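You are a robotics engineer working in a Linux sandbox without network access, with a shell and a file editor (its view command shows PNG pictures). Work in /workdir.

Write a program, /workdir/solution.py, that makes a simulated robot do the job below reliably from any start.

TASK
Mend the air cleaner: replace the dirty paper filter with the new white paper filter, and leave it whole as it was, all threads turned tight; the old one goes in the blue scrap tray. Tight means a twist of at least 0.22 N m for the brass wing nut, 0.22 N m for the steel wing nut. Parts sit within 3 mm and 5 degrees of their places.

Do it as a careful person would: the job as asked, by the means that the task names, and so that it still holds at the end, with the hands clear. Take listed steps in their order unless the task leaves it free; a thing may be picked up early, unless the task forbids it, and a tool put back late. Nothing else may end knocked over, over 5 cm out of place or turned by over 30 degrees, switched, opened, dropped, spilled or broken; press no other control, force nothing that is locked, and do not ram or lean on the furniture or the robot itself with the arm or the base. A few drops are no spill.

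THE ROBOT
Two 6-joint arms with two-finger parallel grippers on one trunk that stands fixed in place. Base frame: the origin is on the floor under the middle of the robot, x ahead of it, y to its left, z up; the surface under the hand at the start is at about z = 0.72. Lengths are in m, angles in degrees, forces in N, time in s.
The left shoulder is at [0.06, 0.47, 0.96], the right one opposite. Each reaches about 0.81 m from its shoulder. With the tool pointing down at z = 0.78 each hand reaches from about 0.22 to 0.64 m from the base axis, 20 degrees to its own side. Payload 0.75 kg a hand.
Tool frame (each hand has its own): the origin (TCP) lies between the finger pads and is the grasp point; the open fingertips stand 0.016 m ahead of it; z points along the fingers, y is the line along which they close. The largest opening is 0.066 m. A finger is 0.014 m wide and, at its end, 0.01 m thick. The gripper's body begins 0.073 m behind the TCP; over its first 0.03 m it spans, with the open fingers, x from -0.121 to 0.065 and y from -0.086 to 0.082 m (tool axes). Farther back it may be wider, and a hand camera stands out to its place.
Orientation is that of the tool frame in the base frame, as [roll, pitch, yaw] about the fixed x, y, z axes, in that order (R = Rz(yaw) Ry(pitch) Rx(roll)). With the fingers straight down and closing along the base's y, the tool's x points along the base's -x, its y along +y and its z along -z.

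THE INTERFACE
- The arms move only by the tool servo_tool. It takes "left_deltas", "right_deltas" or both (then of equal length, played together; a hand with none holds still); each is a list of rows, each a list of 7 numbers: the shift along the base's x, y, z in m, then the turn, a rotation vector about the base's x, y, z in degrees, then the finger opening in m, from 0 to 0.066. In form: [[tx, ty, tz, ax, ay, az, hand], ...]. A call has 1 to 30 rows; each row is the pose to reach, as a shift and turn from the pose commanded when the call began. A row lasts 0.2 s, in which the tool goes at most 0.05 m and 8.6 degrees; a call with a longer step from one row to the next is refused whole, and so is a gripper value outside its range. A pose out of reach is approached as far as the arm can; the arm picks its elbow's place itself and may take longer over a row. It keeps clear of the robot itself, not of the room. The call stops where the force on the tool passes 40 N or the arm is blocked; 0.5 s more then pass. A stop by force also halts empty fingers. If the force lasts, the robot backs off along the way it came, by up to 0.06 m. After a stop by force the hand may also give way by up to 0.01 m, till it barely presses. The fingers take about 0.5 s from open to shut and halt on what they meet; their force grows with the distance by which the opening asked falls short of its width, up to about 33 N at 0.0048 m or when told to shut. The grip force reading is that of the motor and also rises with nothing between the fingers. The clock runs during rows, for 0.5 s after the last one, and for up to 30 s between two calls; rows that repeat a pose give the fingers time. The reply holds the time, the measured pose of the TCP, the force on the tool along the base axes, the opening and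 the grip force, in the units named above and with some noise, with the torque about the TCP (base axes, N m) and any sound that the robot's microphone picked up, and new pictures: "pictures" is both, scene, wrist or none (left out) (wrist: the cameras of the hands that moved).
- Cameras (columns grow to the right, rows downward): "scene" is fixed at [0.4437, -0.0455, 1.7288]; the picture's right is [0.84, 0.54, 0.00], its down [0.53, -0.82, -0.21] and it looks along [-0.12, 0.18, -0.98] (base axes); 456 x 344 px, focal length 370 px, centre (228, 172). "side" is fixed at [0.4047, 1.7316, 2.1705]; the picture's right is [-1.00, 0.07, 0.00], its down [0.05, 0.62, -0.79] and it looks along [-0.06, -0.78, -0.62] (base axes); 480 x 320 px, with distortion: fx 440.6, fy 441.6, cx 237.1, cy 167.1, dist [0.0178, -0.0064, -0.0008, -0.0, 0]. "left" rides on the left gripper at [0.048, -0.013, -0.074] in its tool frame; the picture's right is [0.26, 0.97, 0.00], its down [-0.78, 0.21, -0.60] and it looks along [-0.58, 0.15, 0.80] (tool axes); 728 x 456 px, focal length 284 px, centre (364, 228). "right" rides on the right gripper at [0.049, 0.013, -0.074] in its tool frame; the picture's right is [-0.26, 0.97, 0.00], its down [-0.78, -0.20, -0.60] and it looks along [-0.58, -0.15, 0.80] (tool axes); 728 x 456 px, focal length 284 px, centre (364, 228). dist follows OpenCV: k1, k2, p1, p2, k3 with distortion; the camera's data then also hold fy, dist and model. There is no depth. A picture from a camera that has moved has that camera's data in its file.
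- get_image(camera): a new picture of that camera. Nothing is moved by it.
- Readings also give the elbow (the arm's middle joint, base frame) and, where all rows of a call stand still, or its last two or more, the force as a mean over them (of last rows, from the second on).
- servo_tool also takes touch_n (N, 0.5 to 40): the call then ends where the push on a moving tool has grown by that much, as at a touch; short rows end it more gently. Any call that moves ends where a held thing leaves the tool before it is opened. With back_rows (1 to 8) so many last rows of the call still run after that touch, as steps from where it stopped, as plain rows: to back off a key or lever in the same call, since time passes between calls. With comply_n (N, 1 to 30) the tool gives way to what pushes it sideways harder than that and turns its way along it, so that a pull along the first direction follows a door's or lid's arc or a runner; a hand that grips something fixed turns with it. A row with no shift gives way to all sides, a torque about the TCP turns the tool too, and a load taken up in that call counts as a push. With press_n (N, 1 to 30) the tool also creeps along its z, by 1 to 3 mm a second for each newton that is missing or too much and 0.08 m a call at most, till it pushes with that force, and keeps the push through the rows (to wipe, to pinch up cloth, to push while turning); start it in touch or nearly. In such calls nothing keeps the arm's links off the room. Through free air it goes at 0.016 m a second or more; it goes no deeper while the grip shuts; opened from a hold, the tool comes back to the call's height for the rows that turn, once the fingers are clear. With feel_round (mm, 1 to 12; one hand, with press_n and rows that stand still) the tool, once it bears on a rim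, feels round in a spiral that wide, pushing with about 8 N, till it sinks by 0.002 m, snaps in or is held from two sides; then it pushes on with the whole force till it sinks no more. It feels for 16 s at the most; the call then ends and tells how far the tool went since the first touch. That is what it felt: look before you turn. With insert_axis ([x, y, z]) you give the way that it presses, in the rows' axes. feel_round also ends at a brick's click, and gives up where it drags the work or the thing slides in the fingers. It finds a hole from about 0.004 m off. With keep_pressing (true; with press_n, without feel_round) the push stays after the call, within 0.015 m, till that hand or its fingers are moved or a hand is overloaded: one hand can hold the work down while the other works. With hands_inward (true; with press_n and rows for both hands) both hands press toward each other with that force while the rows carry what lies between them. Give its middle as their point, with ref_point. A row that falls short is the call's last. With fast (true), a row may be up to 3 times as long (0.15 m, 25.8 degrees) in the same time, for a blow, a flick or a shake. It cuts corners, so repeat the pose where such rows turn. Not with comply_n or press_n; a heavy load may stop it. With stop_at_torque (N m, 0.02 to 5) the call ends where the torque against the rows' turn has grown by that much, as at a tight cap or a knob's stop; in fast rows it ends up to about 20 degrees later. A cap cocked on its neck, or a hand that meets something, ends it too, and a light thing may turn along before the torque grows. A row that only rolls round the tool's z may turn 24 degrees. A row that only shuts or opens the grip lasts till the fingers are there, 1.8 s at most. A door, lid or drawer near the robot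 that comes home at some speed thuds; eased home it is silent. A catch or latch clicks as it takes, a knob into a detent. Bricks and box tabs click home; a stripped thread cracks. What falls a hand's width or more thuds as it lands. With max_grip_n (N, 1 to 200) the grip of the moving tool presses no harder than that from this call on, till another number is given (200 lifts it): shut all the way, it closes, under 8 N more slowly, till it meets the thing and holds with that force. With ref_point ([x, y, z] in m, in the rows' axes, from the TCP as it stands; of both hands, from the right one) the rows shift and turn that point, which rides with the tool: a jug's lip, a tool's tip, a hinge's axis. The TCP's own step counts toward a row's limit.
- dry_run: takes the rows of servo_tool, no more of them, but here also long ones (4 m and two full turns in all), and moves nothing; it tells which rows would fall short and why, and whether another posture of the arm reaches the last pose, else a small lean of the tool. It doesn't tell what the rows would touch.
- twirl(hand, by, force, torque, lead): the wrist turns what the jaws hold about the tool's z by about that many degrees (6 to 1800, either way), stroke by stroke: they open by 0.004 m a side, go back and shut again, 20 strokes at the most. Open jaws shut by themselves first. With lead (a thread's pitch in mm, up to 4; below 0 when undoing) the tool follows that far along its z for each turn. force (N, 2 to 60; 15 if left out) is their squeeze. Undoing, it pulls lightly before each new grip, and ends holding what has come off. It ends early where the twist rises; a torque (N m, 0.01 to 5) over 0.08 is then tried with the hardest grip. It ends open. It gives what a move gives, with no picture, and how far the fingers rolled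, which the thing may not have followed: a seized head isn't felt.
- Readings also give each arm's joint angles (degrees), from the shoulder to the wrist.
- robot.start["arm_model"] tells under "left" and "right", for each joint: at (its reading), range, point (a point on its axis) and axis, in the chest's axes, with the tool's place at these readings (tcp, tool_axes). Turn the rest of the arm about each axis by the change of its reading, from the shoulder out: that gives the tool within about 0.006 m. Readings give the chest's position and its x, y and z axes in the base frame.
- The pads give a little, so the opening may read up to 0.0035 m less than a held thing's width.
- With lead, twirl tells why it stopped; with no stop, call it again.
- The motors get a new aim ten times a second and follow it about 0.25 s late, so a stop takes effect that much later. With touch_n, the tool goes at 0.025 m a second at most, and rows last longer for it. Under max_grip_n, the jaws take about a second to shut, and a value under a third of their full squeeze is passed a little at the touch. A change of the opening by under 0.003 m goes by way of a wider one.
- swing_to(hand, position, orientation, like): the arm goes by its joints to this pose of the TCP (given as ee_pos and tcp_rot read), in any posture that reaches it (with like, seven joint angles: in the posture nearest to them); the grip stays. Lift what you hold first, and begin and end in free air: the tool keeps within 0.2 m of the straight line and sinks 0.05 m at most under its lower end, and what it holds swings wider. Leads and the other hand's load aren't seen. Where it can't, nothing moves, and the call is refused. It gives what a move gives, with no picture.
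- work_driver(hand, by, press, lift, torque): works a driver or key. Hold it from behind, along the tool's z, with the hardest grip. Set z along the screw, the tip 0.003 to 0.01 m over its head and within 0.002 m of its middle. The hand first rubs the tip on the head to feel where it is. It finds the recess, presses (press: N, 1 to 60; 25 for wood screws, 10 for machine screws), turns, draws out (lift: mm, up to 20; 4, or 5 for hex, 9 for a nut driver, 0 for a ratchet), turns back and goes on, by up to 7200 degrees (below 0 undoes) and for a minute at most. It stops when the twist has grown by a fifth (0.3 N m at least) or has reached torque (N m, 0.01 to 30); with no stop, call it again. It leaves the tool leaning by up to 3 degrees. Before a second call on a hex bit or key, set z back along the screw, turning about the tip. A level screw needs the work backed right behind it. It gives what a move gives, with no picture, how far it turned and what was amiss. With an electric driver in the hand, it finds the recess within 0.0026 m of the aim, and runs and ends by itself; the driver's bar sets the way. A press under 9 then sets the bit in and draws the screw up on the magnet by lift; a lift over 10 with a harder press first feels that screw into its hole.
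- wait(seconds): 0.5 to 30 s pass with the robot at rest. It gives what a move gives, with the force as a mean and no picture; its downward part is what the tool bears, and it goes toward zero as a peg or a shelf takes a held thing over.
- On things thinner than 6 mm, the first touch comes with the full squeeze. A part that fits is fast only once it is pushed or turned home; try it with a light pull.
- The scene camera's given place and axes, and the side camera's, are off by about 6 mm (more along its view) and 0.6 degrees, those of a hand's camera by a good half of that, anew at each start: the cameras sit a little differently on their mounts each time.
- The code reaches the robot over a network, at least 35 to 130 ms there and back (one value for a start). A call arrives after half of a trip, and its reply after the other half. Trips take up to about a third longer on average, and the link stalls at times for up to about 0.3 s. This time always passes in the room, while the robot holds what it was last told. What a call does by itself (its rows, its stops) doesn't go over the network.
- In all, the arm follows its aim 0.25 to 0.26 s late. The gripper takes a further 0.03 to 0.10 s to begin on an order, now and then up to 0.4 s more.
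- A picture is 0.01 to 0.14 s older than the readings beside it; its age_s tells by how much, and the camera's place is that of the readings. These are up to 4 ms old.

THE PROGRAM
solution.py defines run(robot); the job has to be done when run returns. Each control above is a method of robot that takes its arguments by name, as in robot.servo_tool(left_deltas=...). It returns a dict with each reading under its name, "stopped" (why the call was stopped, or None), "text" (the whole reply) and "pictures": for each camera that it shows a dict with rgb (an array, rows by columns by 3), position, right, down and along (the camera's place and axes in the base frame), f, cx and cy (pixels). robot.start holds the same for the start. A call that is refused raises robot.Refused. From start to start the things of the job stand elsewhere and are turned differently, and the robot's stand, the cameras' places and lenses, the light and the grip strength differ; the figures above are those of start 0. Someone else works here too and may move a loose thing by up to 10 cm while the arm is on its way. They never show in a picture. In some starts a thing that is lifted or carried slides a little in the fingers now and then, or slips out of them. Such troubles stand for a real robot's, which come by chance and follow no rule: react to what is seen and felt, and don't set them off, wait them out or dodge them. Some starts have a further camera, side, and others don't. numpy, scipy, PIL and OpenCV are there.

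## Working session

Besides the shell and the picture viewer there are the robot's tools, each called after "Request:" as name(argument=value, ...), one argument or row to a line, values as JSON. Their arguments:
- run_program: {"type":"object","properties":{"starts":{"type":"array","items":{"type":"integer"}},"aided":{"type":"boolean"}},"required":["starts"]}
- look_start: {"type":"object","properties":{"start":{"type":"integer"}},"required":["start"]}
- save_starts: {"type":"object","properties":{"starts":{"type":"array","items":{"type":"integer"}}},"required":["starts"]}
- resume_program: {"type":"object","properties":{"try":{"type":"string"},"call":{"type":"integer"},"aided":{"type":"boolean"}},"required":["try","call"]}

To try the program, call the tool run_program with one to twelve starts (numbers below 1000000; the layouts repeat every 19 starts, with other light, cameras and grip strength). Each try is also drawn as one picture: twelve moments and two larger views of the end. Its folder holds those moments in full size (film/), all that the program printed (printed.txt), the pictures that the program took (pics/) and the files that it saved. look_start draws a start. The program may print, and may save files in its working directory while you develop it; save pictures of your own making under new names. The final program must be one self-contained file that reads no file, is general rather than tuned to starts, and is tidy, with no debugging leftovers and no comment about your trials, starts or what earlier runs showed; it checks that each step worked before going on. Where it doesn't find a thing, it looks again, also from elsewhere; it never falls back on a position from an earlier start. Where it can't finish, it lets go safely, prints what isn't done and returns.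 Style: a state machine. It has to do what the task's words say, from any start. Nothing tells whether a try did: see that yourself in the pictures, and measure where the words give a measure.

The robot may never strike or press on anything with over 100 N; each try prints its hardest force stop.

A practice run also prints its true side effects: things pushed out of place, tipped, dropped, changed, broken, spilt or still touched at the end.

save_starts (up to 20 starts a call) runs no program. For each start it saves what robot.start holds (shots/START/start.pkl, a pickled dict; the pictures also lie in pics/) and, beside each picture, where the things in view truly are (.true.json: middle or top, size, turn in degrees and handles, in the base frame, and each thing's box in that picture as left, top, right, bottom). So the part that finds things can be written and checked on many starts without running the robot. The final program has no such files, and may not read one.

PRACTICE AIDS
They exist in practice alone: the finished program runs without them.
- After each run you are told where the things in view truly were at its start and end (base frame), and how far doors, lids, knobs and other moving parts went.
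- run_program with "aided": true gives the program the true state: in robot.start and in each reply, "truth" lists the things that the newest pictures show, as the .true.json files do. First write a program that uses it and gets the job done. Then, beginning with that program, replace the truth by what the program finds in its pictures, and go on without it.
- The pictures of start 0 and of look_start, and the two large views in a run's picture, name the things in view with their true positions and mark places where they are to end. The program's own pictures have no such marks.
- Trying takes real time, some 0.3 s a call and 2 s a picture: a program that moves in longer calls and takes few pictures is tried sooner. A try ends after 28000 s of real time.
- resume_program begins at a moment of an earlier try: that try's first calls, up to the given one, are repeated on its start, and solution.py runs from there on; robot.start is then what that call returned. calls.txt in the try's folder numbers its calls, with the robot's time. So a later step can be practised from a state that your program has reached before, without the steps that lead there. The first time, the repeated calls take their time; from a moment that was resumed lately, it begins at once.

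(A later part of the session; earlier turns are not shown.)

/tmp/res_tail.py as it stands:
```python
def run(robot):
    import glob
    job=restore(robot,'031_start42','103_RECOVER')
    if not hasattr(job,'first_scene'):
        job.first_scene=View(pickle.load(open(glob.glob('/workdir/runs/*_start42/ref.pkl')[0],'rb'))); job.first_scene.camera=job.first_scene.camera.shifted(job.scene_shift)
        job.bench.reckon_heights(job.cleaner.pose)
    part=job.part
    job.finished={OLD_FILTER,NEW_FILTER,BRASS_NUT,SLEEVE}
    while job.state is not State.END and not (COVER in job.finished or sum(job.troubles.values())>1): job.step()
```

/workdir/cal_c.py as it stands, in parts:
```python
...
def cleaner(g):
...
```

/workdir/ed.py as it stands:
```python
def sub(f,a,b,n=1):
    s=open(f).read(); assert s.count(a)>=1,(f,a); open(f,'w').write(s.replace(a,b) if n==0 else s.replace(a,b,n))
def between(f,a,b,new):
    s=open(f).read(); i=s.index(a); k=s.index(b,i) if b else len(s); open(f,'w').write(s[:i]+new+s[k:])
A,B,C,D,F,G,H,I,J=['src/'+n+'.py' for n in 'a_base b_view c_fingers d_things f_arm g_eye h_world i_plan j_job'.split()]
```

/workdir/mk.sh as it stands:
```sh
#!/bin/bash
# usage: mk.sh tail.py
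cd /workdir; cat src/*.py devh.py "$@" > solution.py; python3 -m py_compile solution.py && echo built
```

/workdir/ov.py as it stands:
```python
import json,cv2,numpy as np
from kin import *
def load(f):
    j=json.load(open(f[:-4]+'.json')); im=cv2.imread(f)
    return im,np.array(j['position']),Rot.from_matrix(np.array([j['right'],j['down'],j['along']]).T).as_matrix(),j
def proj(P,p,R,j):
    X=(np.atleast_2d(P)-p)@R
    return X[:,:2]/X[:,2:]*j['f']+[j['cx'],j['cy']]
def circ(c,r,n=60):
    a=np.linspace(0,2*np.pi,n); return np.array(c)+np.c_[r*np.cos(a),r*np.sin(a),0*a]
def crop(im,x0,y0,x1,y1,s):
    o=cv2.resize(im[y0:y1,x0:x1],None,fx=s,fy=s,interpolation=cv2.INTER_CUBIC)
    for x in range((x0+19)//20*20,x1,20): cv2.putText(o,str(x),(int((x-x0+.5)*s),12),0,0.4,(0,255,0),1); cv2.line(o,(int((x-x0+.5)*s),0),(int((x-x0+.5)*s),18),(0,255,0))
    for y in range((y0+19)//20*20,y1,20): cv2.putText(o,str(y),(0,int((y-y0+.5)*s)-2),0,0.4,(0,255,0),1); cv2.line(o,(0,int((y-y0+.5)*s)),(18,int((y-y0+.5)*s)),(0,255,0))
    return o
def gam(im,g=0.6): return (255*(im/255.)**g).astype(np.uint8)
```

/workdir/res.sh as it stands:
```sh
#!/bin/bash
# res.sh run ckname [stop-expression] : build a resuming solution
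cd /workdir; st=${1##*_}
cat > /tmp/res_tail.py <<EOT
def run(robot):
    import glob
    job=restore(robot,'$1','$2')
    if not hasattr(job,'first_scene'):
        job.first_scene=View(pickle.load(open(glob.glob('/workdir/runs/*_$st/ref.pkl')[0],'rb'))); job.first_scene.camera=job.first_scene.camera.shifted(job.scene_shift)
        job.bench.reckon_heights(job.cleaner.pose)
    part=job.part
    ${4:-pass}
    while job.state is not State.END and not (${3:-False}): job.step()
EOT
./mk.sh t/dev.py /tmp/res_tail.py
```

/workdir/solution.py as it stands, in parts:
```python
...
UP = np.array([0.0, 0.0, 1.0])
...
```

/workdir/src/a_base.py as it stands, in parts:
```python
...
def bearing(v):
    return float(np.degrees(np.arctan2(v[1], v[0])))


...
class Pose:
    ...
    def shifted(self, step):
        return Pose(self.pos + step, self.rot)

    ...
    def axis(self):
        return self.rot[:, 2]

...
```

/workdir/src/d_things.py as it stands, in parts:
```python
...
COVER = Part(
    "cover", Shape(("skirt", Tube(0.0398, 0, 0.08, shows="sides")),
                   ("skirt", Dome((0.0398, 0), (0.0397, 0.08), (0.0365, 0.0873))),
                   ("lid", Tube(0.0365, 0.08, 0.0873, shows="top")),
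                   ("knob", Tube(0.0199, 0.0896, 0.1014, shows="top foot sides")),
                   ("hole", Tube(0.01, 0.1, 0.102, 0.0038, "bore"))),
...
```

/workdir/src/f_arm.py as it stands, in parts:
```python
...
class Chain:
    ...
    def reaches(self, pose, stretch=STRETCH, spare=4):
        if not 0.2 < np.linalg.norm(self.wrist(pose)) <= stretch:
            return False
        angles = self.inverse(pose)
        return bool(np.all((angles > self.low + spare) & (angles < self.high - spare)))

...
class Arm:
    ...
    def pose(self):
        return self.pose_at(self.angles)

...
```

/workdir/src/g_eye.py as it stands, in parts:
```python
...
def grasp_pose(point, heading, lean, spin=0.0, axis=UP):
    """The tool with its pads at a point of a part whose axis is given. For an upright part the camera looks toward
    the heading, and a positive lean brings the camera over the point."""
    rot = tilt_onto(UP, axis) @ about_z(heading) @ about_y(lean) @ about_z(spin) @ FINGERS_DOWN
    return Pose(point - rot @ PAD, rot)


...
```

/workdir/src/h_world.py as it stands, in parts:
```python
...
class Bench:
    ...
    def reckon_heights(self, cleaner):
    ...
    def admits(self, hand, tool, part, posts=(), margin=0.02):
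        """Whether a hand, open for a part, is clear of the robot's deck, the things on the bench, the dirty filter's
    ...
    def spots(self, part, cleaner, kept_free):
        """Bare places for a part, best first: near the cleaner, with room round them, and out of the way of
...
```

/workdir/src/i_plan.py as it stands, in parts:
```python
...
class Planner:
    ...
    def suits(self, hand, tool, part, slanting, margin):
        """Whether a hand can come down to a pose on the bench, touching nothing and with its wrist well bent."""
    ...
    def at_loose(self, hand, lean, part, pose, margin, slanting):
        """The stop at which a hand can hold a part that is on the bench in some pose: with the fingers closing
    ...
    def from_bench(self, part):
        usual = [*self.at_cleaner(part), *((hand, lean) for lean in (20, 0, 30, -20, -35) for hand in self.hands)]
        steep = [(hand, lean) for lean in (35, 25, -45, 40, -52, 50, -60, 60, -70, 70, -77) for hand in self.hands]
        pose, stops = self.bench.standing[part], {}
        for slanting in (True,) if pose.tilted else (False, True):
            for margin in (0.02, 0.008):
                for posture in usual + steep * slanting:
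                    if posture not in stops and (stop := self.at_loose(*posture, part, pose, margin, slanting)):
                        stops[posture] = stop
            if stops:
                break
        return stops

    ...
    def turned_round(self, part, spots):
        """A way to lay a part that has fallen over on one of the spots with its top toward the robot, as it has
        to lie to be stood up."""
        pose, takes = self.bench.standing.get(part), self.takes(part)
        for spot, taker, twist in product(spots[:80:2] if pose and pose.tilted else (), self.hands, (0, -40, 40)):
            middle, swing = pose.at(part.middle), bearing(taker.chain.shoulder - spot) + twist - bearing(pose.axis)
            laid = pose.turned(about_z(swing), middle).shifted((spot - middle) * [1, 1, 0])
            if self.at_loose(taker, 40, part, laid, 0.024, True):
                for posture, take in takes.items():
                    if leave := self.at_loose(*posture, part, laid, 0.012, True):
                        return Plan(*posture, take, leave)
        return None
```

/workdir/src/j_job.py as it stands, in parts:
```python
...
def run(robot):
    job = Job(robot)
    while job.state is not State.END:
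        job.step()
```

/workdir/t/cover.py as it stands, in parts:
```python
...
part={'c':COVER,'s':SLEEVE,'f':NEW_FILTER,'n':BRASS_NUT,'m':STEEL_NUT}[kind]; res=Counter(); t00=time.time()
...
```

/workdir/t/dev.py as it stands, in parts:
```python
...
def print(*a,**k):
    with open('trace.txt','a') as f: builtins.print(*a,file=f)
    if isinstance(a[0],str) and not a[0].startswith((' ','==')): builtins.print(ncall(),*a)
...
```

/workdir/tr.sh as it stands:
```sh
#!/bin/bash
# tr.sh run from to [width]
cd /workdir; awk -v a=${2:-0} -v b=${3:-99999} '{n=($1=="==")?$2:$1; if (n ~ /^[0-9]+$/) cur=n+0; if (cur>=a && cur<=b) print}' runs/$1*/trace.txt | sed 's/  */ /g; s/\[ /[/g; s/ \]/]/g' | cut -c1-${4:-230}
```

```bash
cd /workdir; sed -e '/^    j.bench.standing\[part\]=pose/,$d' t/cover.py > t/cover2.py; cat >> t/cover2.py <<'E'
    j.bench.standing[part]=pose; j.bench.reckon_heights(c); pl=j.planner; why=Counter(); good=[]
    ax=pose.axis; spot=pose.pos+UP*0.003
    for hand in j.hands:
        for lean in [s*l for l in range(20,165,10) for s in (1,-1)]:
            for heading in np.arange(0,360,10):
                tool=grasp_pose(spot+ax*part.pad,heading,lean,axis=ax)
                if abs(tool.rot[2,1])>0.72 or tool.axis[2]>-0.2: continue
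                near=[tool.shifted(-tool.axis*g) for g in (-0.01,0.06)]
                if not all(hand.chain.reaches(q,0.592) for q in near): continue
                why['reach']+=1
                if not all(j.bench.admits(hand,tool.shifted(-tool.axis*g),part,j.cleaner.posts,0.008) for g in (0,0.04)): continue
                why['admit']+=1
                if not pl.suits(hand,tool,part,True,0.008): continue
                why['suit']+=1; good.append((hand.side[0],lean,round(abs(tool.rot[2,1]),1)))
    b={}
    for h,l,v in good: b[h,l]=min(v,b.get((h,l),9))
    res[min(list(b.values())+[9])]+=1
    print(run[9:],c.pos[:2].round(2),'at',p[:2].round(2),'ax',round(bearing(ax)),dict(why),' '.join(f'{h}{l}:{v}' for (h,l),v in sorted(b.items(),key=lambda e:e[1])[:6]),flush=True)
print(res)
E
(python3 t/cover2.py f 1 40 > tmp/cf.txt 2>&1 &) ; python3 t/cover2.py s 1 40 > tmp/cs.txt 2>&1; sleep 5; head -24 tmp/cf.txt; tail -1 tmp/cf.txt;  head -22 tmp/cs.txt; tail -1 tmp/cs.txt
```

```text
58 [0.26 0.16] at [0.37 0.47] ax 162 {'reach': 174, 'admit': 71, 'suit': 57} l100:0.0 l110:0.0 l120:0.0 l130:0.0 l80:0.1 l-80:0.1
66 [0.4  0.15] at [0.5  0.02] ax 114 {'reach': 133} 
57 [0.41 0.04] at [0.73 0.23] ax -22 {} 
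92 [0.36 0.04] at [0.55 0.  ] ax 102 {'reach': 53, 'admit': 11, 'suit': 10} l60:0.0 l-60:0.0 l70:0.2 l-70:0.2 l80:0.4 l-80:0.4
66 [0.4  0.15] at [ 0.52 -0.02] ax -121 {'reach': 106} 
89 [ 0.43 -0.07] at [0.3  0.16] ax -107 {'reach': 276, 'admit': 3, 'suit': 3} l120:0.1 l-120:0.1 l130:0.3
57 [0.41 0.04] at [0.66 0.15] ax -50 {} 
92 [0.36 0.04] at [ 0.66 -0.01] ax -176 {} 
74 [ 0.41 -0.01] at [ 0.39 -0.33] ax 131 {'reach': 240} 
79 [0.31 0.1 ] at [0.44 0.12] ax 1 {'reach': 135, 'admit': 7, 'suit': 7} l-110:0.0 l-120:0.0 l-100:0.3
92 [0.36 0.04] at [0.58 0.07] ax -54 {'reach': 40, 'admit': 4, 'suit': 4} l-140:0.1 l-130:0.2
94 [ 0.41 -0.05] at [ 0.64 -0.08] ax -118 {'reach': 36, 'admit': 3, 'suit': 3} r50:0.0 r60:0.1 r-60:0.1
58 [0.26 0.16] at [0.38 0.36] ax 105 {'reach': 244, 'admit': 36, 'suit': 35} l40:0.1 l50:0.1 l60:0.1 l-60:0.1 l70:0.1 l-70:0.1
58 [0.26 0.16] at [0.37 0.5 ] ax -8 {'reach': 158, 'admit': 69, 'suit': 47} l-60:0.0 l-70:0.0 l-80:0.0 l-90:0.0 l100:0.0 l-100:0.0
66 [0.4  0.15] at [0.55 0.04] ax -101 {'reach': 39, 'admit': 2, 'suit': 2} l-120:0.4 l-130:0.4
66 [0.4  0.15] at [0.51 0.04] ax -117 {'reach': 113} 
57 [0.41 0.04] at [0.65 0.19] ax 76 {'reach': 28, 'admit': 4, 'suit': 4} l70:0.4 l-70:0.4 l-80:0.4 l-90:0.4
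57 [0.41 0.04] at [0.61 0.33] ax 112 {'reach': 115, 'admit': 42, 'suit': 41} l70:0.0 l-70:0.0 l80:0.0 l-80:0.0 l90:0.0 l-90:0.0
92 [0.36 0.04] at [0.63 0.05] ax -14 {} 
92 [0.36 0.04] at [0.61 0.01] ax -177 {'reach': 3} 
Counter({9: 9, 0.0: 6, 0.1: 3, 0.4: 2})
Counter({9: 9, 0.0: 6, 0.1: 3, 0.4: 2})
66 [0.4  0.15] at [0.53 0.05] ax -59 {'reach': 79, 'admit': 5, 'suit': 5} l-110:0.0 l-120:0.0 l-130:0.2
66 [0.4  0.15] at [0.5  0.02] ax 114 {'reach': 135} 
94 [ 0.41 -0.05] at [ 0.52 -0.11] ax 152 {'reach': 101} 
79 [0.3 0.1] at [ 0.38 -0.01] ax -116 {'reach': 218, 'admit': 24, 'suit': 19} l80:0.1 l-80:0.1 r70:0.1 r80:0.1 r90:0.1 r-80:0.4
94 [ 0.41 -0.05] at [ 0.53 -0.17] ax -3 {'reach': 131, 'admit': 29, 'suit': 27} r90:0.0 r-90:0.0 r100:0.0 r-100:0.0 r110:0.0 r-110:0.0
94 [ 0.41 -0.05] at [ 0.62 -0.15] ax -32 {'reach': 37, 'admit': 12, 'suit': 12} r110:0.2 r-110:0.2 r-120:0.2 r-130:0.2 r100:0.4 r-100:0.4
74 [ 0.41 -0.01] at [ 0.54 -0.24] ax 87 {'reach': 130, 'admit': 15, 'suit': 15} r80:0.0 r90:0.0 r100:0.0 r-100:0.0 r110:0.0 r-110:0.0
87 [0.36 0.05] at [0.5  0.03] ax -121 {'reach': 122, 'admit': 8, 'suit': 8} l120:0.2 l-120:0.2 r40:0.3 r50:0.3 r60:0.3 l-130:0.4
58 [0.26 0.16] at [ 0.4  -0.03] ax 142 {'reach': 217, 'admit': 64, 'suit': 56} l70:0.0 l-70:0.0 l80:0.0 l-80:0.0 r70:0.0 r-70:0.0
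79 [0.3 0.1] at [ 0.42 -0.06] ax 111 {'reach': 209, 'admit': 25, 'suit': 25} l70:0.0 r80:0.0 r90:0.0 r-90:0.0 r100:0.0 r-100:0.0
92 [0.36 0.05] at [0.59 0.08] ax 142 {'reach': 87, 'admit': 28, 'suit': 15} l60:0.0 l70:0.0 l30:0.3 l40:0.3 l50:0.3
79 [0.3 0.1] at [ 0.5  -0.04] ax -141 {'reach': 123, 'admit': 42, 'suit': 31} r60:0.0 r70:0.0 r80:0.0 r40:0.2 r50:0.2 l80:0.5
92 [0.36 0.05] at [0.64 0.05] ax -176 {'reach': 2} 
84 [0.31 0.1 ] at [0.46 0.  ] ax -144 {'reach': 170, 'admit': 41, 'suit': 39} r60:0.1 r70:0.1 r80:0.1 r-80:0.1 l70:0.2 l80:0.2
90 [ 0.45 -0.06] at [ 0.58 -0.1 ] ax -150 {'reach': 96, 'admit': 4, 'suit': 4} r60:0.3 r70:0.3
92 [0.36 0.05] at [0.57 0.13] ax -54 {'reach': 96, 'admit': 17, 'suit': 13} l-110:0.1 l-120:0.1 l-100:0.2 l-130:0.6
94 [ 0.41 -0.05] at [ 0.55 -0.02] ax -118 {'reach': 76} 
58 [0.26 0.16] at [ 0.43 -0.01] ax -89 {'reach': 201, 'admit': 74, 'suit': 71} l110:0.0 l-110:0.0 l120:0.0 l-120:0.0 l130:0.0 l-130:0.0
71 [ 0.45 -0.05] at [0.39 0.11] ax -135 {'reach': 262, 'admit': 63, 'suit': 56} l60:0.1 l-60:0.1 l70:0.1 l-70:0.1 l80:0.1 l-80:0.1
72 [0.45 0.1 ] at [0.38 0.27] ax 92 {'reach': 224, 'admit': 21, 'suit': 9} l80:0.0 l-80:0.0 l-120:0.1 l-130:0.1 l60:0.2 l-60:0.2
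79 [0.3 0.1] at [0.47 0.04] ax 124 {'reach': 142, 'admit': 23, 'suit': 22} l70:0.1 l80:0.1 l90:0.1 r100:0.4 r110:0.4 r-110:0.4
90 [ 0.45 -0.06] at [ 0.59 -0.11] ax -36 {'reach': 34, 'admit': 6, 'suit': 6} r-100:0.3 r-110:0.3 r80:0.4 r-80:0.4
Counter({0.0: 10, 9: 5, 0.1: 5, 0.2: 2, 0.3: 2})
```

```bash
cd /workdir; python3 - <<'E'
from ed import *
sub(I,"""        steep = [(hand, lean) for lean in (35, 25, -45, 40, -52, 50, -60, 60, -70, 70, -77) for hand in self.hands]
""","""        leans = (35, 25, -45, 40, -52, 50, -60, 60, -70, 70, -77) + (85, 100, -100, 115, -115, 130, -130) * (part is not COVER)
        steep = [(hand, lean) for lean in leans for hand in self.hands]
""")
E
(python3 t/cover.py f 1 200 > tmp/cf.txt 2>&1 &) ; python3 t/cover.py s 1 200 > tmp/cs.txt 2>&1; sleep 25; cat tmp/cf.txt tmp/cs.txt; python3 t/cover.py c 1 100 | tail -12; for r in 031_start40 031_start39 031_start43 031_start38 031_start44 031_start53 031_start42 031_start47; do echo $r; grep -E "^FELL|DROP [a-z]" runs/$r/trace.txt | cut -c1-200; done
```

```text
58 [0.26 0.16] at [0.37 0.47] a 71 r 0.331 ax 162  NONE takes 7 26s
66 [0.4  0.15] at [0.5  0.02] a -53 r 0.155 ax 114  NONE takes 0 18s
57 [0.41 0.04] at [0.73 0.23] a 31 r 0.370 ax -22  NONE takes 0 19s
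92 [0.36 0.04] at [0.55 0.  ] a -11 r 0.197 ax 102  l-60S>up r35>C 9s
89 [ 0.43 -0.07] at [0.23 0.18] a 129 r 0.320 ax -107  NONE takes 0 14s
84 [0.31 0.1 ] at [ 0.45 -0.07] a -51 r 0.221 ax 61  l50S>up l20>C 6s
92 [0.36 0.04] at [ 0.66 -0.01] a -11 r 0.302 ax -176  NONE takes 0 12s
74 [ 0.41 -0.01] at [ 0.39 -0.33] a -93 r 0.320 ax 131  NONE takes 0 14s
79 [0.31 0.1 ] at [0.44 0.12] a 8 r 0.135 ax 1  NONE takes 2 16s
92 [0.36 0.04] at [0.58 0.07] a 6 r 0.225 ax -54  NONE takes 1 16s
94 [ 0.41 -0.05] at [ 0.64 -0.08] a -8 r 0.228 ax -118  r-60S>up r35>C 5s
66 [0.4  0.15] at [0.53 0.03] a -44 r 0.175 ax 66  NONE takes 3 15s
66 [0.4  0.15] at [0.56 0.04] a -35 r 0.193 ax -97  NONE takes 1 11s
57 [0.41 0.04] at [0.64 0.23] a 39 r 0.297 ax 13  NONE takes 2 16s
Counter({'none': 11, 'ok': 3})
66 [0.4  0.15] at [0.53 0.05] a -38 r 0.163 ax -59  NONE takes 2 18s
66 [0.4  0.15] at [0.5  0.02] a -53 r 0.155 ax 114  NONE takes 0 19s
94 [ 0.41 -0.05] at [ 0.52 -0.11] a -28 r 0.124 ax 152  NONE takes 0 22s
79 [0.3 0.1] at [ 0.38 -0.01] a -56 r 0.129 ax -116  r70S>lie r28S>C 19s
66 [0.4  0.15] at [0.51 0.01] a -51 r 0.174 ax -42  NONE takes 1 12s
92 [0.36 0.05] at [0.58 0.14] a 22 r 0.240 ax -53  l-115S>lie r35S>C 9s
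74 [ 0.41 -0.01] at [ 0.52 -0.21] a -61 r 0.233 ax -162  NONE takes 3 17s
90 [ 0.45 -0.06] at [ 0.64 -0.04] a 5 r 0.186 ax 133  NONE takes 0 13s
89 [ 0.44 -0.06] at [0.3  0.07] a 136 r 0.194 ax -107  l-70S>up l35>C 8s
83 [0.35 0.05] at [0.53 0.06] a 3 r 0.174 ax 72  l40S>C 1s
94 [ 0.41 -0.05] at [ 0.56 -0.11] a -21 r 0.161 ax -175  r70S>lie r40S>C 11s
79 [0.3 0.1] at [ 0.5  -0.04] a -34 r 0.241 ax -141  r40S>C 1s
92 [0.36 0.05] at [0.64 0.05] a -1 r 0.283 ax -176  NONE takes 0 19s
84 [0.31 0.1 ] at [0.46 0.  ] a -33 r 0.179 ax -144  r60S>lie r40S>C 15s
58 [0.26 0.16] at [0.37 0.07] a -37 r 0.144 ax -66  r35S>C 1s
58 [0.26 0.16] at [0.41 0.05] a -35 r 0.190 ax 5  l-60S>up l20>C 6s
58 [0.26 0.16] at [0.4 0. ] a -48 r 0.208 ax 105  l35S>C 1s
79 [0.3 0.1] at [0.47 0.04] a -18 r 0.173 ax 124  l85S>lie r40S>C 13s
Counter({'ok': 11, 'none': 7})
90 [ 0.46 -0.05] at [ 0.59 -0.08] a -14 r 0.140 ax -163  NONE takes 0 9s
74 [ 0.41 -0.  ] at [ 0.69 -0.23] a -38 r 0.363 ax -152  NONE takes 0 9s
79 [0.3 0.1] at [0.45 0.17] a 29 r 0.165 ax -141  NONE takes 0 9s
92 [0.35 0.05] at [0.51 0.24] a 51 r 0.243 ax -176  l50S>up l20>C 2s
66 [0.41 0.15] at [0.52 0.29] a 52 r 0.178 ax -47  l-77S>up l20>C 2s
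72 [0.46 0.1 ] at [0.58 0.34] a 63 r 0.267 ax -166  l-60S>up l46>C 2s
84 [0.3 0.1] at [0.5  0.09] a -1 r 0.199 ax 64  l46S>C 0s
84 [0.3 0.1] at [0.47 0.11] a 4 r 0.168 ax -162  NONE takes 0 8s
92 [0.35 0.05] at [0.52 0.06] a 3 r 0.169 ax -57  NONE takes 0 7s
87 [0.36 0.05] at [0.61 0.14] a 19 r 0.269 ax 163  l46S>C 1s
90 [ 0.46 -0.05] at [ 0.6  -0.17] a -41 r 0.185 ax 39  NONE takes 0 9s
Counter({'none': 11, 'ok': 10})
031_start40
DROP steel wing nut row 19/23 at [310.2 248.4 878.9] rel [  9.  155.5 156.6]
FELL steel wing nut scene 72 {'centre': [0.313, 0.254, 0.729], 'yaw': -144.0, 'tilt': 0} [ 11.9 161.1   6.6]
DROP cover row 6/13 at [428.5  17.5 923. ] rel [123.6 -78.9 197.2]
FELL cover scene 115 {'centre': [0.501, -0.059, 0.76], 'yaw': -139.0, 'tilt': 90} [ 196.1 -155.4   34.2]
DROP foam sleeve row 0/15 at [303.3  99.6 920.2] rel [ -2.    2.6 195.2]
FELL foam sleeve scene 173 {'centre': [0.305, 0.097, 0.812], 'yaw': -90.0, 'tilt': 0} [-0.3  0.1 87. ]
031_start39
DROP steel wing nut row 5/12 at [371.  135.7 925.1] rel [111.1 -23.3 204.5]
FELL steel wing nut scene 67 {'centre': [0.37, 0.126, 0.729], 'yaw': 123.0, 'tilt': 0} [110.1 -33.    8.4]
DROP cover row 7/13 at [413.8 250.4 926.8] rel [155.5  92.6 207.6]
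FELL cover scene 108 {'centre': [0.412, 0.244, 0.771], 'yaw': -63.0, 'tilt': 0} [153.7  86.2  51.8]
DROP foam sleeve row 9/14 at [402.1  10.2 917.3] rel [ 144.3 -147.1  199.3]
FELL foam sleeve scene 151 {'centre': [0.416, -0.049, 0.749], 'yaw': -160.0, 'tilt': 90} [ 158.1 -206.3   31. ]
DROP brass wing nut row 3/15 at [313.7 146.  925.7] rel [ 53.7 -13.4 205.5]
FELL brass wing nut scene 214 {'centre': [0.311, 0.136, 0.743], 'yaw': 104.0, 'tilt': 0} [ 51.  -23.4  22.7]
DROP dirty filter row 2/23 at [260.3 147.  932.6] rel [  2.1 -10.3 214.5]
FELL dirty filter scene 254 {'centre': [0.284, 0.031, 0.756], 'yaw': 103.0, 'tilt': 128} [  25.8 -126.3   37.9]
031_start43
DROP steel wing nut row 3/12 at [408.4 146.4 923.5] rel [ 52.6   0.3 204.8]
FELL steel wing nut scene 71 {'centre': [0.41, 0.149, 0.743], 'yaw': 121.0, 'tilt': 0} [54.2  3.  24.4]
DROP cover row 9/13 at [506.1 234.4 875.3] rel [152.2  86.6 155.7]
FELL cover scene 118 {'centre': [0.504, 0.236, 0.771], 'yaw': -70.0, 'tilt': 0} [150.1  88.2  51.4]
DROP foam sleeve row 40/54 at [503.1  44.8 925.9] rel [ 149.8 -103.5  206.9]
FELL foam sleeve scene 171 {'centre': [0.522, 0.023, 0.749], 'yaw': 45.0, 'tilt': 90} [ 168.8 -125.4   30. ]
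DROP brass wing nut row 12/27 at [411.4 250.3 926.6] rel [ 54.9 104.2 208. ]
FELL brass wing nut scene 234 {'centre': [0.41, 0.253, 0.729], 'yaw': -168.0, 'tilt': 0} [ 53.5 106.9  10.3]
DROP dirty filter row 23/53 at [367.8  30.1 939.9] rel [  13.6 -117.7  221.1]
FELL dirty filter scene 277 {'centre': [0.489, 0.034, 0.745], 'yaw': -20.0, 'tilt': 96} [ 134.8 -113.9   26.2]
DROP new filter row 2/12 at [357.6 318.3 815.5] rel [  3.4 170.4  96.7]
FELL new filter scene 304 {'centre': [0.36, 0.321, 0.75], 'yaw': 32.0, 'tilt': 0} [  5.8 173.1  31.2]
031_start38
DROP steel wing nut row 11/24 at [404.  140.8 924.7] rel [ -3.   92.4 207.1]
FELL steel wing nut scene 65 {'centre': [0.402, 0.141, 0.729], 'yaw': -2.0, 'tilt': 0} [-5.  92.7 11.4]
DROP cover row 2/13 at [431.9  55.9 926.3] rel [ 26.7   6.  207.7]
FELL cover scene 105 {'centre': [0.416, 0.061, 0.856], 'yaw': -52.0, 'tilt': 27} [ 10.8  11.1 137.4]
031_start44
DROP steel wing nut row 15/21 at [ 535.  -140.5  924.4] rel [125.6 -87.5 204.1]
FELL steel wing nut scene 67 {'centre': [0.531, -0.136, 0.729], 'yaw': -44.0, 'tilt': 0} [121.6 -83.    8.7]
DROP cover row 2/16 at [424.7 -75.8 926.1] rel [ 16.4 -21.2 207.4]
FELL cover scene 117 {'centre': [0.413, -0.064, 0.856], 'yaw': -118.0, 'tilt': 26} [  4.7  -9.4 137.3]
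031_start53
DROP steel wing nut row 3/13 at [493.  139.5 929.3] rel [ 35.2  41.  210.6]
FELL steel wing nut scene 76 {'centre': [0.492, 0.141, 0.743], 'yaw': 113.0, 'tilt': 0} [34.3 42.5 24.3]
DROP cover row 10/15 at [618.5 187.1 900.5] rel [164.9  88.5 182.3]
FELL cover scene 148 {'centre': [0.866, 0.029, 0.76], 'yaw': -128.0, 'tilt': 90} [412.4 -69.6  41.8]
DROP foam sleeve row 2/13 at [476.4 108.4 926.3] rel [ 23.5  10.2 209.5]
FELL foam sleeve scene 199 {'centre': [0.547, 0.13, 0.742], 'yaw': -62.0, 'tilt': 180} [94.1 31.8 25.2]
DROP brass wing nut row 5/13 at [508.3 198.7 926.2] rel [ 50.8  99.9 207.5]
FELL brass wing nut scene 259 {'centre': [0.507, 0.2, 0.729], 'yaw': 131.0, 'tilt': 0} [ 49.5 101.2  10.3]
DROP dirty filter row 2/52 at [454.   93.6 923.6] rel [  4.6  -1.5 208.1]
FELL dirty filter scene 302 {'centre': [0.454, 0.098, 0.874], 'yaw': -95.0, 'tilt': 10} [  4.6   2.9 158.4]
031_start42
DROP steel wing nut row 10/19 at [443.3  83.4 926.3] rel [ 85.3  29.4 206.7]
FELL steel wing nut scene 67 {'centre': [0.442, 0.079, 0.729], 'yaw': 151.0, 'tilt': 0} [84.  25.   9.5]
DROP cover row 5/14 at [424.2 143.4 923.9] rel [ 65.8  88.4 204.8]
FELL cover scene 105 {'centre': [0.45, 0.218, 0.76], 'yaw': -31.0, 'tilt': 90} [ 91.7 163.   41. ]
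DROP foam sleeve row 0/12 at [358.2  53.3 914.7] rel [ -0.3  -1.8 195.9]
FELL foam sleeve scene 152 {'centre': [0.357, 0.049, 0.812], 'yaw': -89.0, 'tilt': 0} [-1.5 -6.1 93.2]
031_start47
DROP steel wing nut row 0/13 at [406.2 148.2 911.6] rel [ -0.5  -0.3 192.1]
FELL steel wing nut scene 71 {'centre': [0.405, 0.15, 0.903], 'yaw': 113.0, 'tilt': 0} [ -1.7   1.4 183.5]
```

```bash
cd /workdir; python3 - <<'E'
from ed import *
sub(I,"product(spots[:80:2] if pose","product(spots[:240:5] if pose")
sub(I,"            if self.at_loose(taker, 40, part, laid, 0.024, True):","            if any(self.at_loose(taker, lean, part, laid, 0.024, True) for lean in (40, 50)):")
E
(python3 t/cover.py f 1 150 > tmp/cf.txt 2>&1 &) ; python3 t/cover.py s 1 150 > tmp/cs.txt 2>&1; sleep 25; cat tmp/cf.txt tmp/cs.txt; ls runs/031_start4[03]/ck_*RECOVER* runs/031_start3[89]/ck_*RECOVER*; ls runs/032_*/ref.pkl
```

```text
58 [0.26 0.16] at [0.37 0.47] a 71 r 0.331 ax 162  l85S>lie l-70S>up l20>C 11s
58 [0.26 0.16] at [0.38 0.39] a 62 r 0.265 ax 9  l-77S>up l20>C 4s
66 [0.4  0.15] at [ 0.55 -0.01] a -48 r 0.215 ax -86  NONE takes 0 17s
89 [ 0.43 -0.07] at [0.32 0.23] a 111 r 0.323 ax -12  l-77S>up l35>C 3s
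66 [0.4  0.15] at [ 0.52 -0.02] a -56 r 0.205 ax -121  NONE takes 0 21s
89 [ 0.43 -0.07] at [0.3  0.16] a 120 r 0.271 ax -107  NONE takes 0 21s
57 [0.41 0.04] at [0.66 0.15] a 23 r 0.274 ax -50  NONE takes 0 25s
92 [0.36 0.04] at [ 0.66 -0.01] a -11 r 0.302 ax -176  NONE takes 0 23s
74 [ 0.41 -0.01] at [ 0.39 -0.33] a -93 r 0.320 ax 131  NONE takes 0 23s
Counter({'none': 6, 'ok': 3})
66 [0.4  0.15] at [0.53 0.05] a -38 r 0.163 ax -59  l-115S>lie l35S>C 7s
89 [ 0.44 -0.06] at [0.28 0.1 ] a 135 r 0.221 ax 37  l-70S>up l35>C 8s
89 [ 0.44 -0.06] at [0.32 0.08] a 130 r 0.180 ax 158  l-100S>lie l40S>C 6s
92 [0.36 0.05] at [0.48 0.12] a 28 r 0.140 ax 102  l-70S>up l28>C 8s
79 [0.3 0.1] at [0.43 0.12] a 8 r 0.131 ax 149  l100S>lie r35S>C 10s
58 [0.26 0.16] at [0.43 0.05] a -31 r 0.203 ax 142  l85S>lie r40S>C 14s
79 [0.3 0.1] at [ 0.5  -0.04] a -34 r 0.241 ax -141  r40S>C 1s
92 [0.36 0.05] at [0.64 0.05] a -1 r 0.283 ax -176  NONE takes 0 28s
84 [0.31 0.1 ] at [0.46 0.  ] a -33 r 0.179 ax -144  l70S>lie l35S>C 22s
58 [0.26 0.16] at [0.37 0.07] a -37 r 0.144 ax -66  r35S>C 1s
58 [0.26 0.16] at [0.41 0.05] a -35 r 0.190 ax 5  l-60S>up l20>C 10s
58 [0.26 0.16] at [0.4 0. ] a -48 r 0.208 ax 105  l35S>C 1s
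79 [0.3 0.1] at [0.47 0.04] a -18 r 0.173 ax 124  l85S>lie r40S>C 14s
66 [0.4  0.15] at [0.62 0.1 ] a -12 r 0.218 ax -9  l-115S>lie l35S>C 8s
90 [ 0.45 -0.06] at [ 0.56 -0.2 ] a -54 r 0.177 ax -171  r70S>lie r-52S>up r35>C 12s
Counter({'ok': 14, 'none': 1})
runs/031_start38/ck_103_RECOVER.pkl
runs/031_start38/ck_62_RECOVER.pkl
runs/031_start39/ck_105_RECOVER.pkl
runs/031_start39/ck_148_RECOVER.pkl
runs/031_start39/ck_211_RECOVER.pkl
runs/031_start39/ck_251_RECOVER.pkl
runs/031_start39/ck_259_RECOVER.pkl
runs/031_start39/ck_274_RECOVER.pkl
runs/031_start39/ck_288_RECOVER.pkl
runs/031_start39/ck_302_RECOVER.pkl
runs/031_start39/ck_316_RECOVER.pkl
runs/031_start39/ck_330_RECOVER.pkl
runs/031_start39/ck_64_RECOVER.pkl
runs/031_start40/ck_113_RECOVER.pkl
runs/031_start40/ck_170_RECOVER.pkl
runs/031_start40/ck_69_RECOVER.pkl
runs/031_start43/ck_115_RECOVER.pkl
runs/031_start43/ck_168_RECOVER.pkl
runs/031_start43/ck_231_RECOVER.pkl
runs/031_start43/ck_274_RECOVER.pkl
runs/031_start43/ck_301_RECOVER.pkl
runs/031_start43/ck_68_RECOVER.pkl
runs/032_start38/ref.pkl
runs/032_start39/ref.pkl
runs/032_start40/ref.pkl
runs/032_start42/ref.pkl
runs/032_start43/ref.pkl
runs/032_start44/ref.pkl
runs/032_start53/ref.pkl
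```

```bash
cd /workdir; ./res.sh 031_start39 148_RECOVER "job.part is STEEL_NUT" "job.finished|={OLD_FILTER,NEW_FILTER,BRASS_NUT}"
```

```text
built
```

Request:
resume_program(
  try="031_start39",
  call=148,
  aided=true,
)

```text
start 39: the program ran to its end; ended at 995 s after 369 calls; force stops 0; side effects: none; picture: runs/041_start39/film.png
truly, at the start (base frame, m): white paper filter middle [0.279, 0.331, 0.75], turned -74.0 degrees; air cleaner cover middle [0.255, 0.15, 0.837], turned -90.0 degrees; steel wing nut middle [0.255, 0.15, 0.897], turned -90.0 degrees; scrap top [0.25, -0.05, 0.724], turned -90.0 degrees; blue scrap tray middle [0.25, -0.05, 0.735], turned -90.0 degrees; air cleaner base middle [0.255, 0.15, 0.81], turned -90.0 degrees; torch middle [0.495, -0.18, 0.742], turned -90.0 degrees
truly, at the end (base frame, m): white paper filter middle [0.279, 0.331, 0.75], turned -74.0 degrees; yellow foam sleeve middle [0.256, 0.148, 0.812], turned -120.0 degrees; brass wing nut middle [0.255, 0.15, 0.855], turned -90.0 degrees; air cleaner cover middle [0.415, 0.247, 0.771], turned -63.0 degrees; steel wing nut middle [0.369, 0.126, 0.729], turned 120.0 degrees; dirty paper filter middle [0.255, 0.15, 0.816], turned -90.0 degrees; scrap top [0.25, -0.05, 0.724], turned -90.0 degrees; microfibre cloth middle [0.29, -0.371, 0.723]; tape measure middle [0.56, -0.59, 0.753], turned -80.0 degrees; nut driver middle [0.54, -0.4, 0.735], turned -92.0 degrees
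236 PICK_UP: the cover is not where it was
271 PICK_UP: the cover is not where it was
305 PICK_UP: the cover is not where it was
341 PICK_UP: the cover is not where it was
375 PICK_UP: the cover is not where it was
409 PICK_UP: the cover is not where it was
444 PICK_UP: the cover is not where it was
479 PICK_UP: the cover is not where it was
513 PICK_UP: the cover is not where it was
517 not done: cover, steel wing nut
```

```bash
cd /workdir; ./tr.sh 041_start39 148 275 230 | grep -v '^ T' | sed 's/dirty\[[^]]*\] brass\[[^]]*\]//' | cut -c1-200
```

```text
== 148 RECOVER foam sleeve sim 299 real 354
 150 grip (0.066,) w 0.0661 f 0.0
== 151 SURVEY foam sleeve sim 301 real 356
 156 inspect ok site [260.9 145.9 723.2] y-91.6 sag [-1.6 0. 0.]  foam [0. 0. 70.] 0.93 0.94 0.94 d0.96 b0.89 f0.57!
 156 crooked foam sleeve False [0. 0. 70.] ax [0. 0. 1.] 0.94 f0.52!
 156 bears foam sleeve False f0.52!
 157 inspect ok site [261.1 145.3 722.7] y-91.6 sag [-1.7 -0.1 0.]  0.94 0.94 0.94 d1.0 b0.91
 162 inspect ok site [258.7 158.1 720.7] y-89.3 sag [1.8 -3.7 0.]  foam [0. 0. 70.] 0.84 0.87 0.87 d0.93 b0.87 f0.58!
 162 crooked foam sleeve False [0. 0. 70.] ax [0. 0. 1.] 0.88 f0.5!
 162 bears foam sleeve False f0.5!
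 163 inspect ok site [258.3 158.8 720.] y-89.3 sag [1.8 -3.9 0.]  0.87 0.83 0.83 d0.97 b0.85
 167 loose left at [337.1 158.2 720.] (array([244.4, 110.9, 748.7]), array([0.97, 0.18, -0.16])) 0.42 0.42 0.39
 171 loose right at [401.3 -6.3 720.] (array([402.4, -13.9, 720.6]), array([-0., 0., 1.])) 0.98
 171 search foam sleeve (array([402.4, -13.9, 720.6]), array([-0., 0., 1.]), 0) T foam [400 -12] z0 t0 | base [0.255, 0.15] y-90.0
== 171 CHOOSE foam sleeve sim 344 real 414
 plan left lean 20 take 85 [0.4024 -0.0139 0.7236] leave 77 None
== 171 PICK_UP foam sleeve sim 344 real 415
 176 bench (array([403.3, -3.5, 718.1]), 0) 0.97 T foam [400 -12] z0 t0 | base [0.255, 0.15] y-90.0
 178 bench (array([403. , -3.5, 718.7]), 0) 0.96 T foam [400 -12] z0 t0 | base [0.255, 0.15] y-90.0
 180 bench (array([403.2, -3.5, 719.]), 0) 0.97 T foam [400 -12] z0 t0 | base [0.255, 0.15] y-90.0
 183 trim 3 rounds left [3. 0.5 0.2]
 186 slide True off [0.2 1.2 -2.] F [-9.8, 9.5, 3.3]
 187 trim 1 rounds left [1.7 0.6 0.6]
 188 grip (0, 14) w 0.0562 f 12.2
 191 hold [-11.8 -0.1 40.4] ax [19.1 0.3] w 0.0562 H0.82/24 T foam [400 -11] z23 t0 | base [0.255, 0.15] y-90.0
== 191 PUT_ON foam sleeve sim 369 real 454
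 193 inspect ok site [260. 161. 716.4] y-89.6 sag [2.4 -3.3 0.]  HELD [-22.1 -107.6 215.1] tilt [-0.2 -0.8] hold [-11.6 0. 40.5] H0.93/1 0.82 0.82 0.82 d0.96 b0.75
 195 inspect ok site [257.3 157.8 720.7] y-89.9 sag [2.6 -3.2 0.]  HELD [-4.5 3.3 202.8] tilt [0.2 -0.6] hold [-11.7 -0.1 40.4] H0.92/1 0.86 0.95 0.95 d0.98 b0.95
 202 slide True off [0.7 -0.2 1.3] F [0.4, -1.1, 5.5] h 156.3
 203 inspect ok site [257.4 156.6 720.7] y-89.9 sag [2.8 -3.2 0.]  HELD [-1. 0.6 156.3] tilt [-0.1 0.1] hold [-11.7 -0.1 40.4] H0.95/1 0.91 0.92 0.92 d0.86 b0.84
 207 slide True off [-0.2 0. 0.3] F [0.8, -0.7, 4.8] h 134.3
 208 inspect ok site [257.5 156.5 719.9] y-89.8 sag [2.8 -3.1 0.]  HELD [-0.2 -0.6 135.] tilt [-0.1 0.2] hold [-11.6 -0. 40.5] H0.95/1 0.89 0.89 0.89 d0.88 b0.77
 210 inspect ok site [257.6 156.5 719.8] y-89.7 sag [2.8 -3.1 0.]  HELD [0.5 -0.2 131.4] tilt [-0.2 0.2] hold [-11.5 -0.1 40.5] H0.95/1 0.91 0.9 0.9 d0.92 b0.83
 213 trim 3 rounds left [3.5 0.2 0.1]
 214 dip F [0.6, -0.9, 4.4] h 117.8 at [-1.7 -1.3 117.8]
 220 slide True off [1.8 -0.4 0.6] F [2.1, -2.6, 5.2] h 78.6
 221 inspect ok site [257.7 155.7 720.5] y-89.5 sag [3. -3.1 0.]  HELD [-0.2 1.8 77.6] tilt [-0.5 -0.2] hold [-11.1 -0.2 40.9] H0.95/1 0.9 0.98 0.98 d0.92 b0.77
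 223 inspect ok site [257.5 155.5 720.4] y-89.4 sag [2.9 -3. 0.]  HELD [-0.3 0.1 74.7] tilt [-0.2 0.2] hold [-11.1 -0.2 41.] H0.97/1 0.91 0.97 0.97 d0.96 b0.78
 224 trim 1 rounds left [5.3 0.4 0.1]
 225 dip F [-3.8, 6.7, 7.5] h 69.5 at [2.5 0.8 69.5]
 227 grip (0.066,) w 0.0663 f 0.0
== 228 CHECK foam sleeve sim 421 real 550
 231 inspect ok site [260.2 159.6 720.2] y-89.0 sag [1.6 -3.6 0.]  foam [2.1 1.4 68.9] 0.91 0.92 0.92 d0.89 b0.86 f0.96
 231 bears foam sleeve True [1.7 1.2 -0.3] 0.89 f0.95
== 231 CHOOSE foam sleeve sim 427 real 561
 plan left lean 20 take 122 [0.412 0.244 0.723] leave 98 None
== 231 PICK_UP cover sim 427 real 561
 234 inspect ok site [257.9 158.3 718.7] y-89.5 sag [2.3 -3.4 0.]  foam [1.8 1.2 70.4] 0.93 0.94 0.94 d0.98 b0.87 f0.95
 236 bench TROUBLE 0.39 T cover [415 247] z0 t0 | base [0.255, 0.15] y-90.0
PICK_UP: the cover is not where it was
== 236 RECOVER cover sim 441 real 580
 238 grip (0.066,) w 0.0663 f 0.0
== 239 SURVEY cover sim 445 real 584
 244 inspect ok site [261. 145.8 723.5] y-91.5 sag [-1.5 0. 0.]  foam [1.6 1.2 69.2] 0.89 0.96 0.96 d0.91 b0.9 f0.93
 249 inspect ok site [260.2 161.3 717.9] y-91.0 sag [2.5 -3.3 0.]  foam [1.9 1. 70.2] 0.83 0.79 0.81 d0.92 b0.83 f0.89
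 253 loose left at [337.9 157. 720.] (array([244.6, 151.6, 732.3]), array([0.2 , 0.13, 0.97])) 0.3 0.53 0.55 0.52 0.22 0.45 0.42 0.31 0.26
 255 loose left at [422.7 253.7 720.] (array([408.7, 258.5, 718.6]), array([0.13, -0.06, 0.99])) 0.6 0.55 0.62 0.38 0.55 0.46 0.35 0.41
 257 loose left at [422.8 255.8 720.] (array([423.7, 246.1, 719.1]), array([-0.1 , 0.12, 0.99])) 0.33 0.53 0.46 0.51 0.47 0.6 0.5 0.46
 259 loose left at [260.2 161.3 717.9] (array([264.1, 155.7, 735.]), array([-0.12, 0.21, 0.97])) 0.14 0.15 0.4 0.5 0.44 0.54 0.6 0.48 0.59 0.55 0.53
 264 loose right at [337.9 157. 720.] (array([418. , 243.8, 722.4]), array([0.01, -0.01, 1.])) 0.93
 264 search cover (array([418. , 243.8, 722.4]), array([0.01, -0.01, 1.]), 0) T cover [415 247] z0 t0 | base [0.255, 0.15] y-90.0
== 264 CHOOSE cover sim 501 real 679
 plan left lean 20 take 123 [0.418 0.2438 0.7254] leave 78 None
== 264 PICK_UP cover sim 501 real 679
 269 inspect ok site [257.6 156.8 720.7] y-89.9 sag [2.7 -3.3 0.]  foam [1.7 1. 70.2] 0.84 0.93 0.93 d1.0 b0.87 f0.89
 271 bench TROUBLE T cover [415 247] z0 t0 | base [0.255, 0.15] y-90.0
PICK_UP: the cover is not where it was
== 271 RECOVER cover sim 515 real 697
 273 grip (0.066,) w 0.0663 f 0.0
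== 274 SURVEY cover sim 518 real 701
```

```bash
cd /workdir; grep -E "plan " runs/041_start39/trace.txt | cut -c1-100; python3 vv.py 041_start39 236,255,257,264,271,375 3 - 0.8
```

```text
   plan left lean 20 take 85 [ 0.4024 -0.0139  0.7236]  leave 77 None
   plan left lean 20 take 122 [0.412 0.244 0.723]  leave 98 None
   plan left lean 20 take 123 [0.418  0.2438 0.7254]  leave 78 None
   plan left lean 46 take 93 [0.4181 0.2441 0.7257]  leave 78 None
   plan left lean 46 take 93 [0.4186 0.2441 0.7259]  leave 77 None
   plan left lean 0 take -32 [0.4182 0.244  0.7257]  leave -58 None
   plan left lean 0 take -32 [0.4183 0.244  0.7257]  leave -57 None
   plan left lean 20 take 123 [0.4183 0.2439 0.7258]  leave 78 None
   plan left lean 20 take 123 [0.4177 0.2435 0.725 ]  leave 98 None
   plan left lean 46 take 93 [0.4186 0.2441 0.7256]  leave 78 None
```

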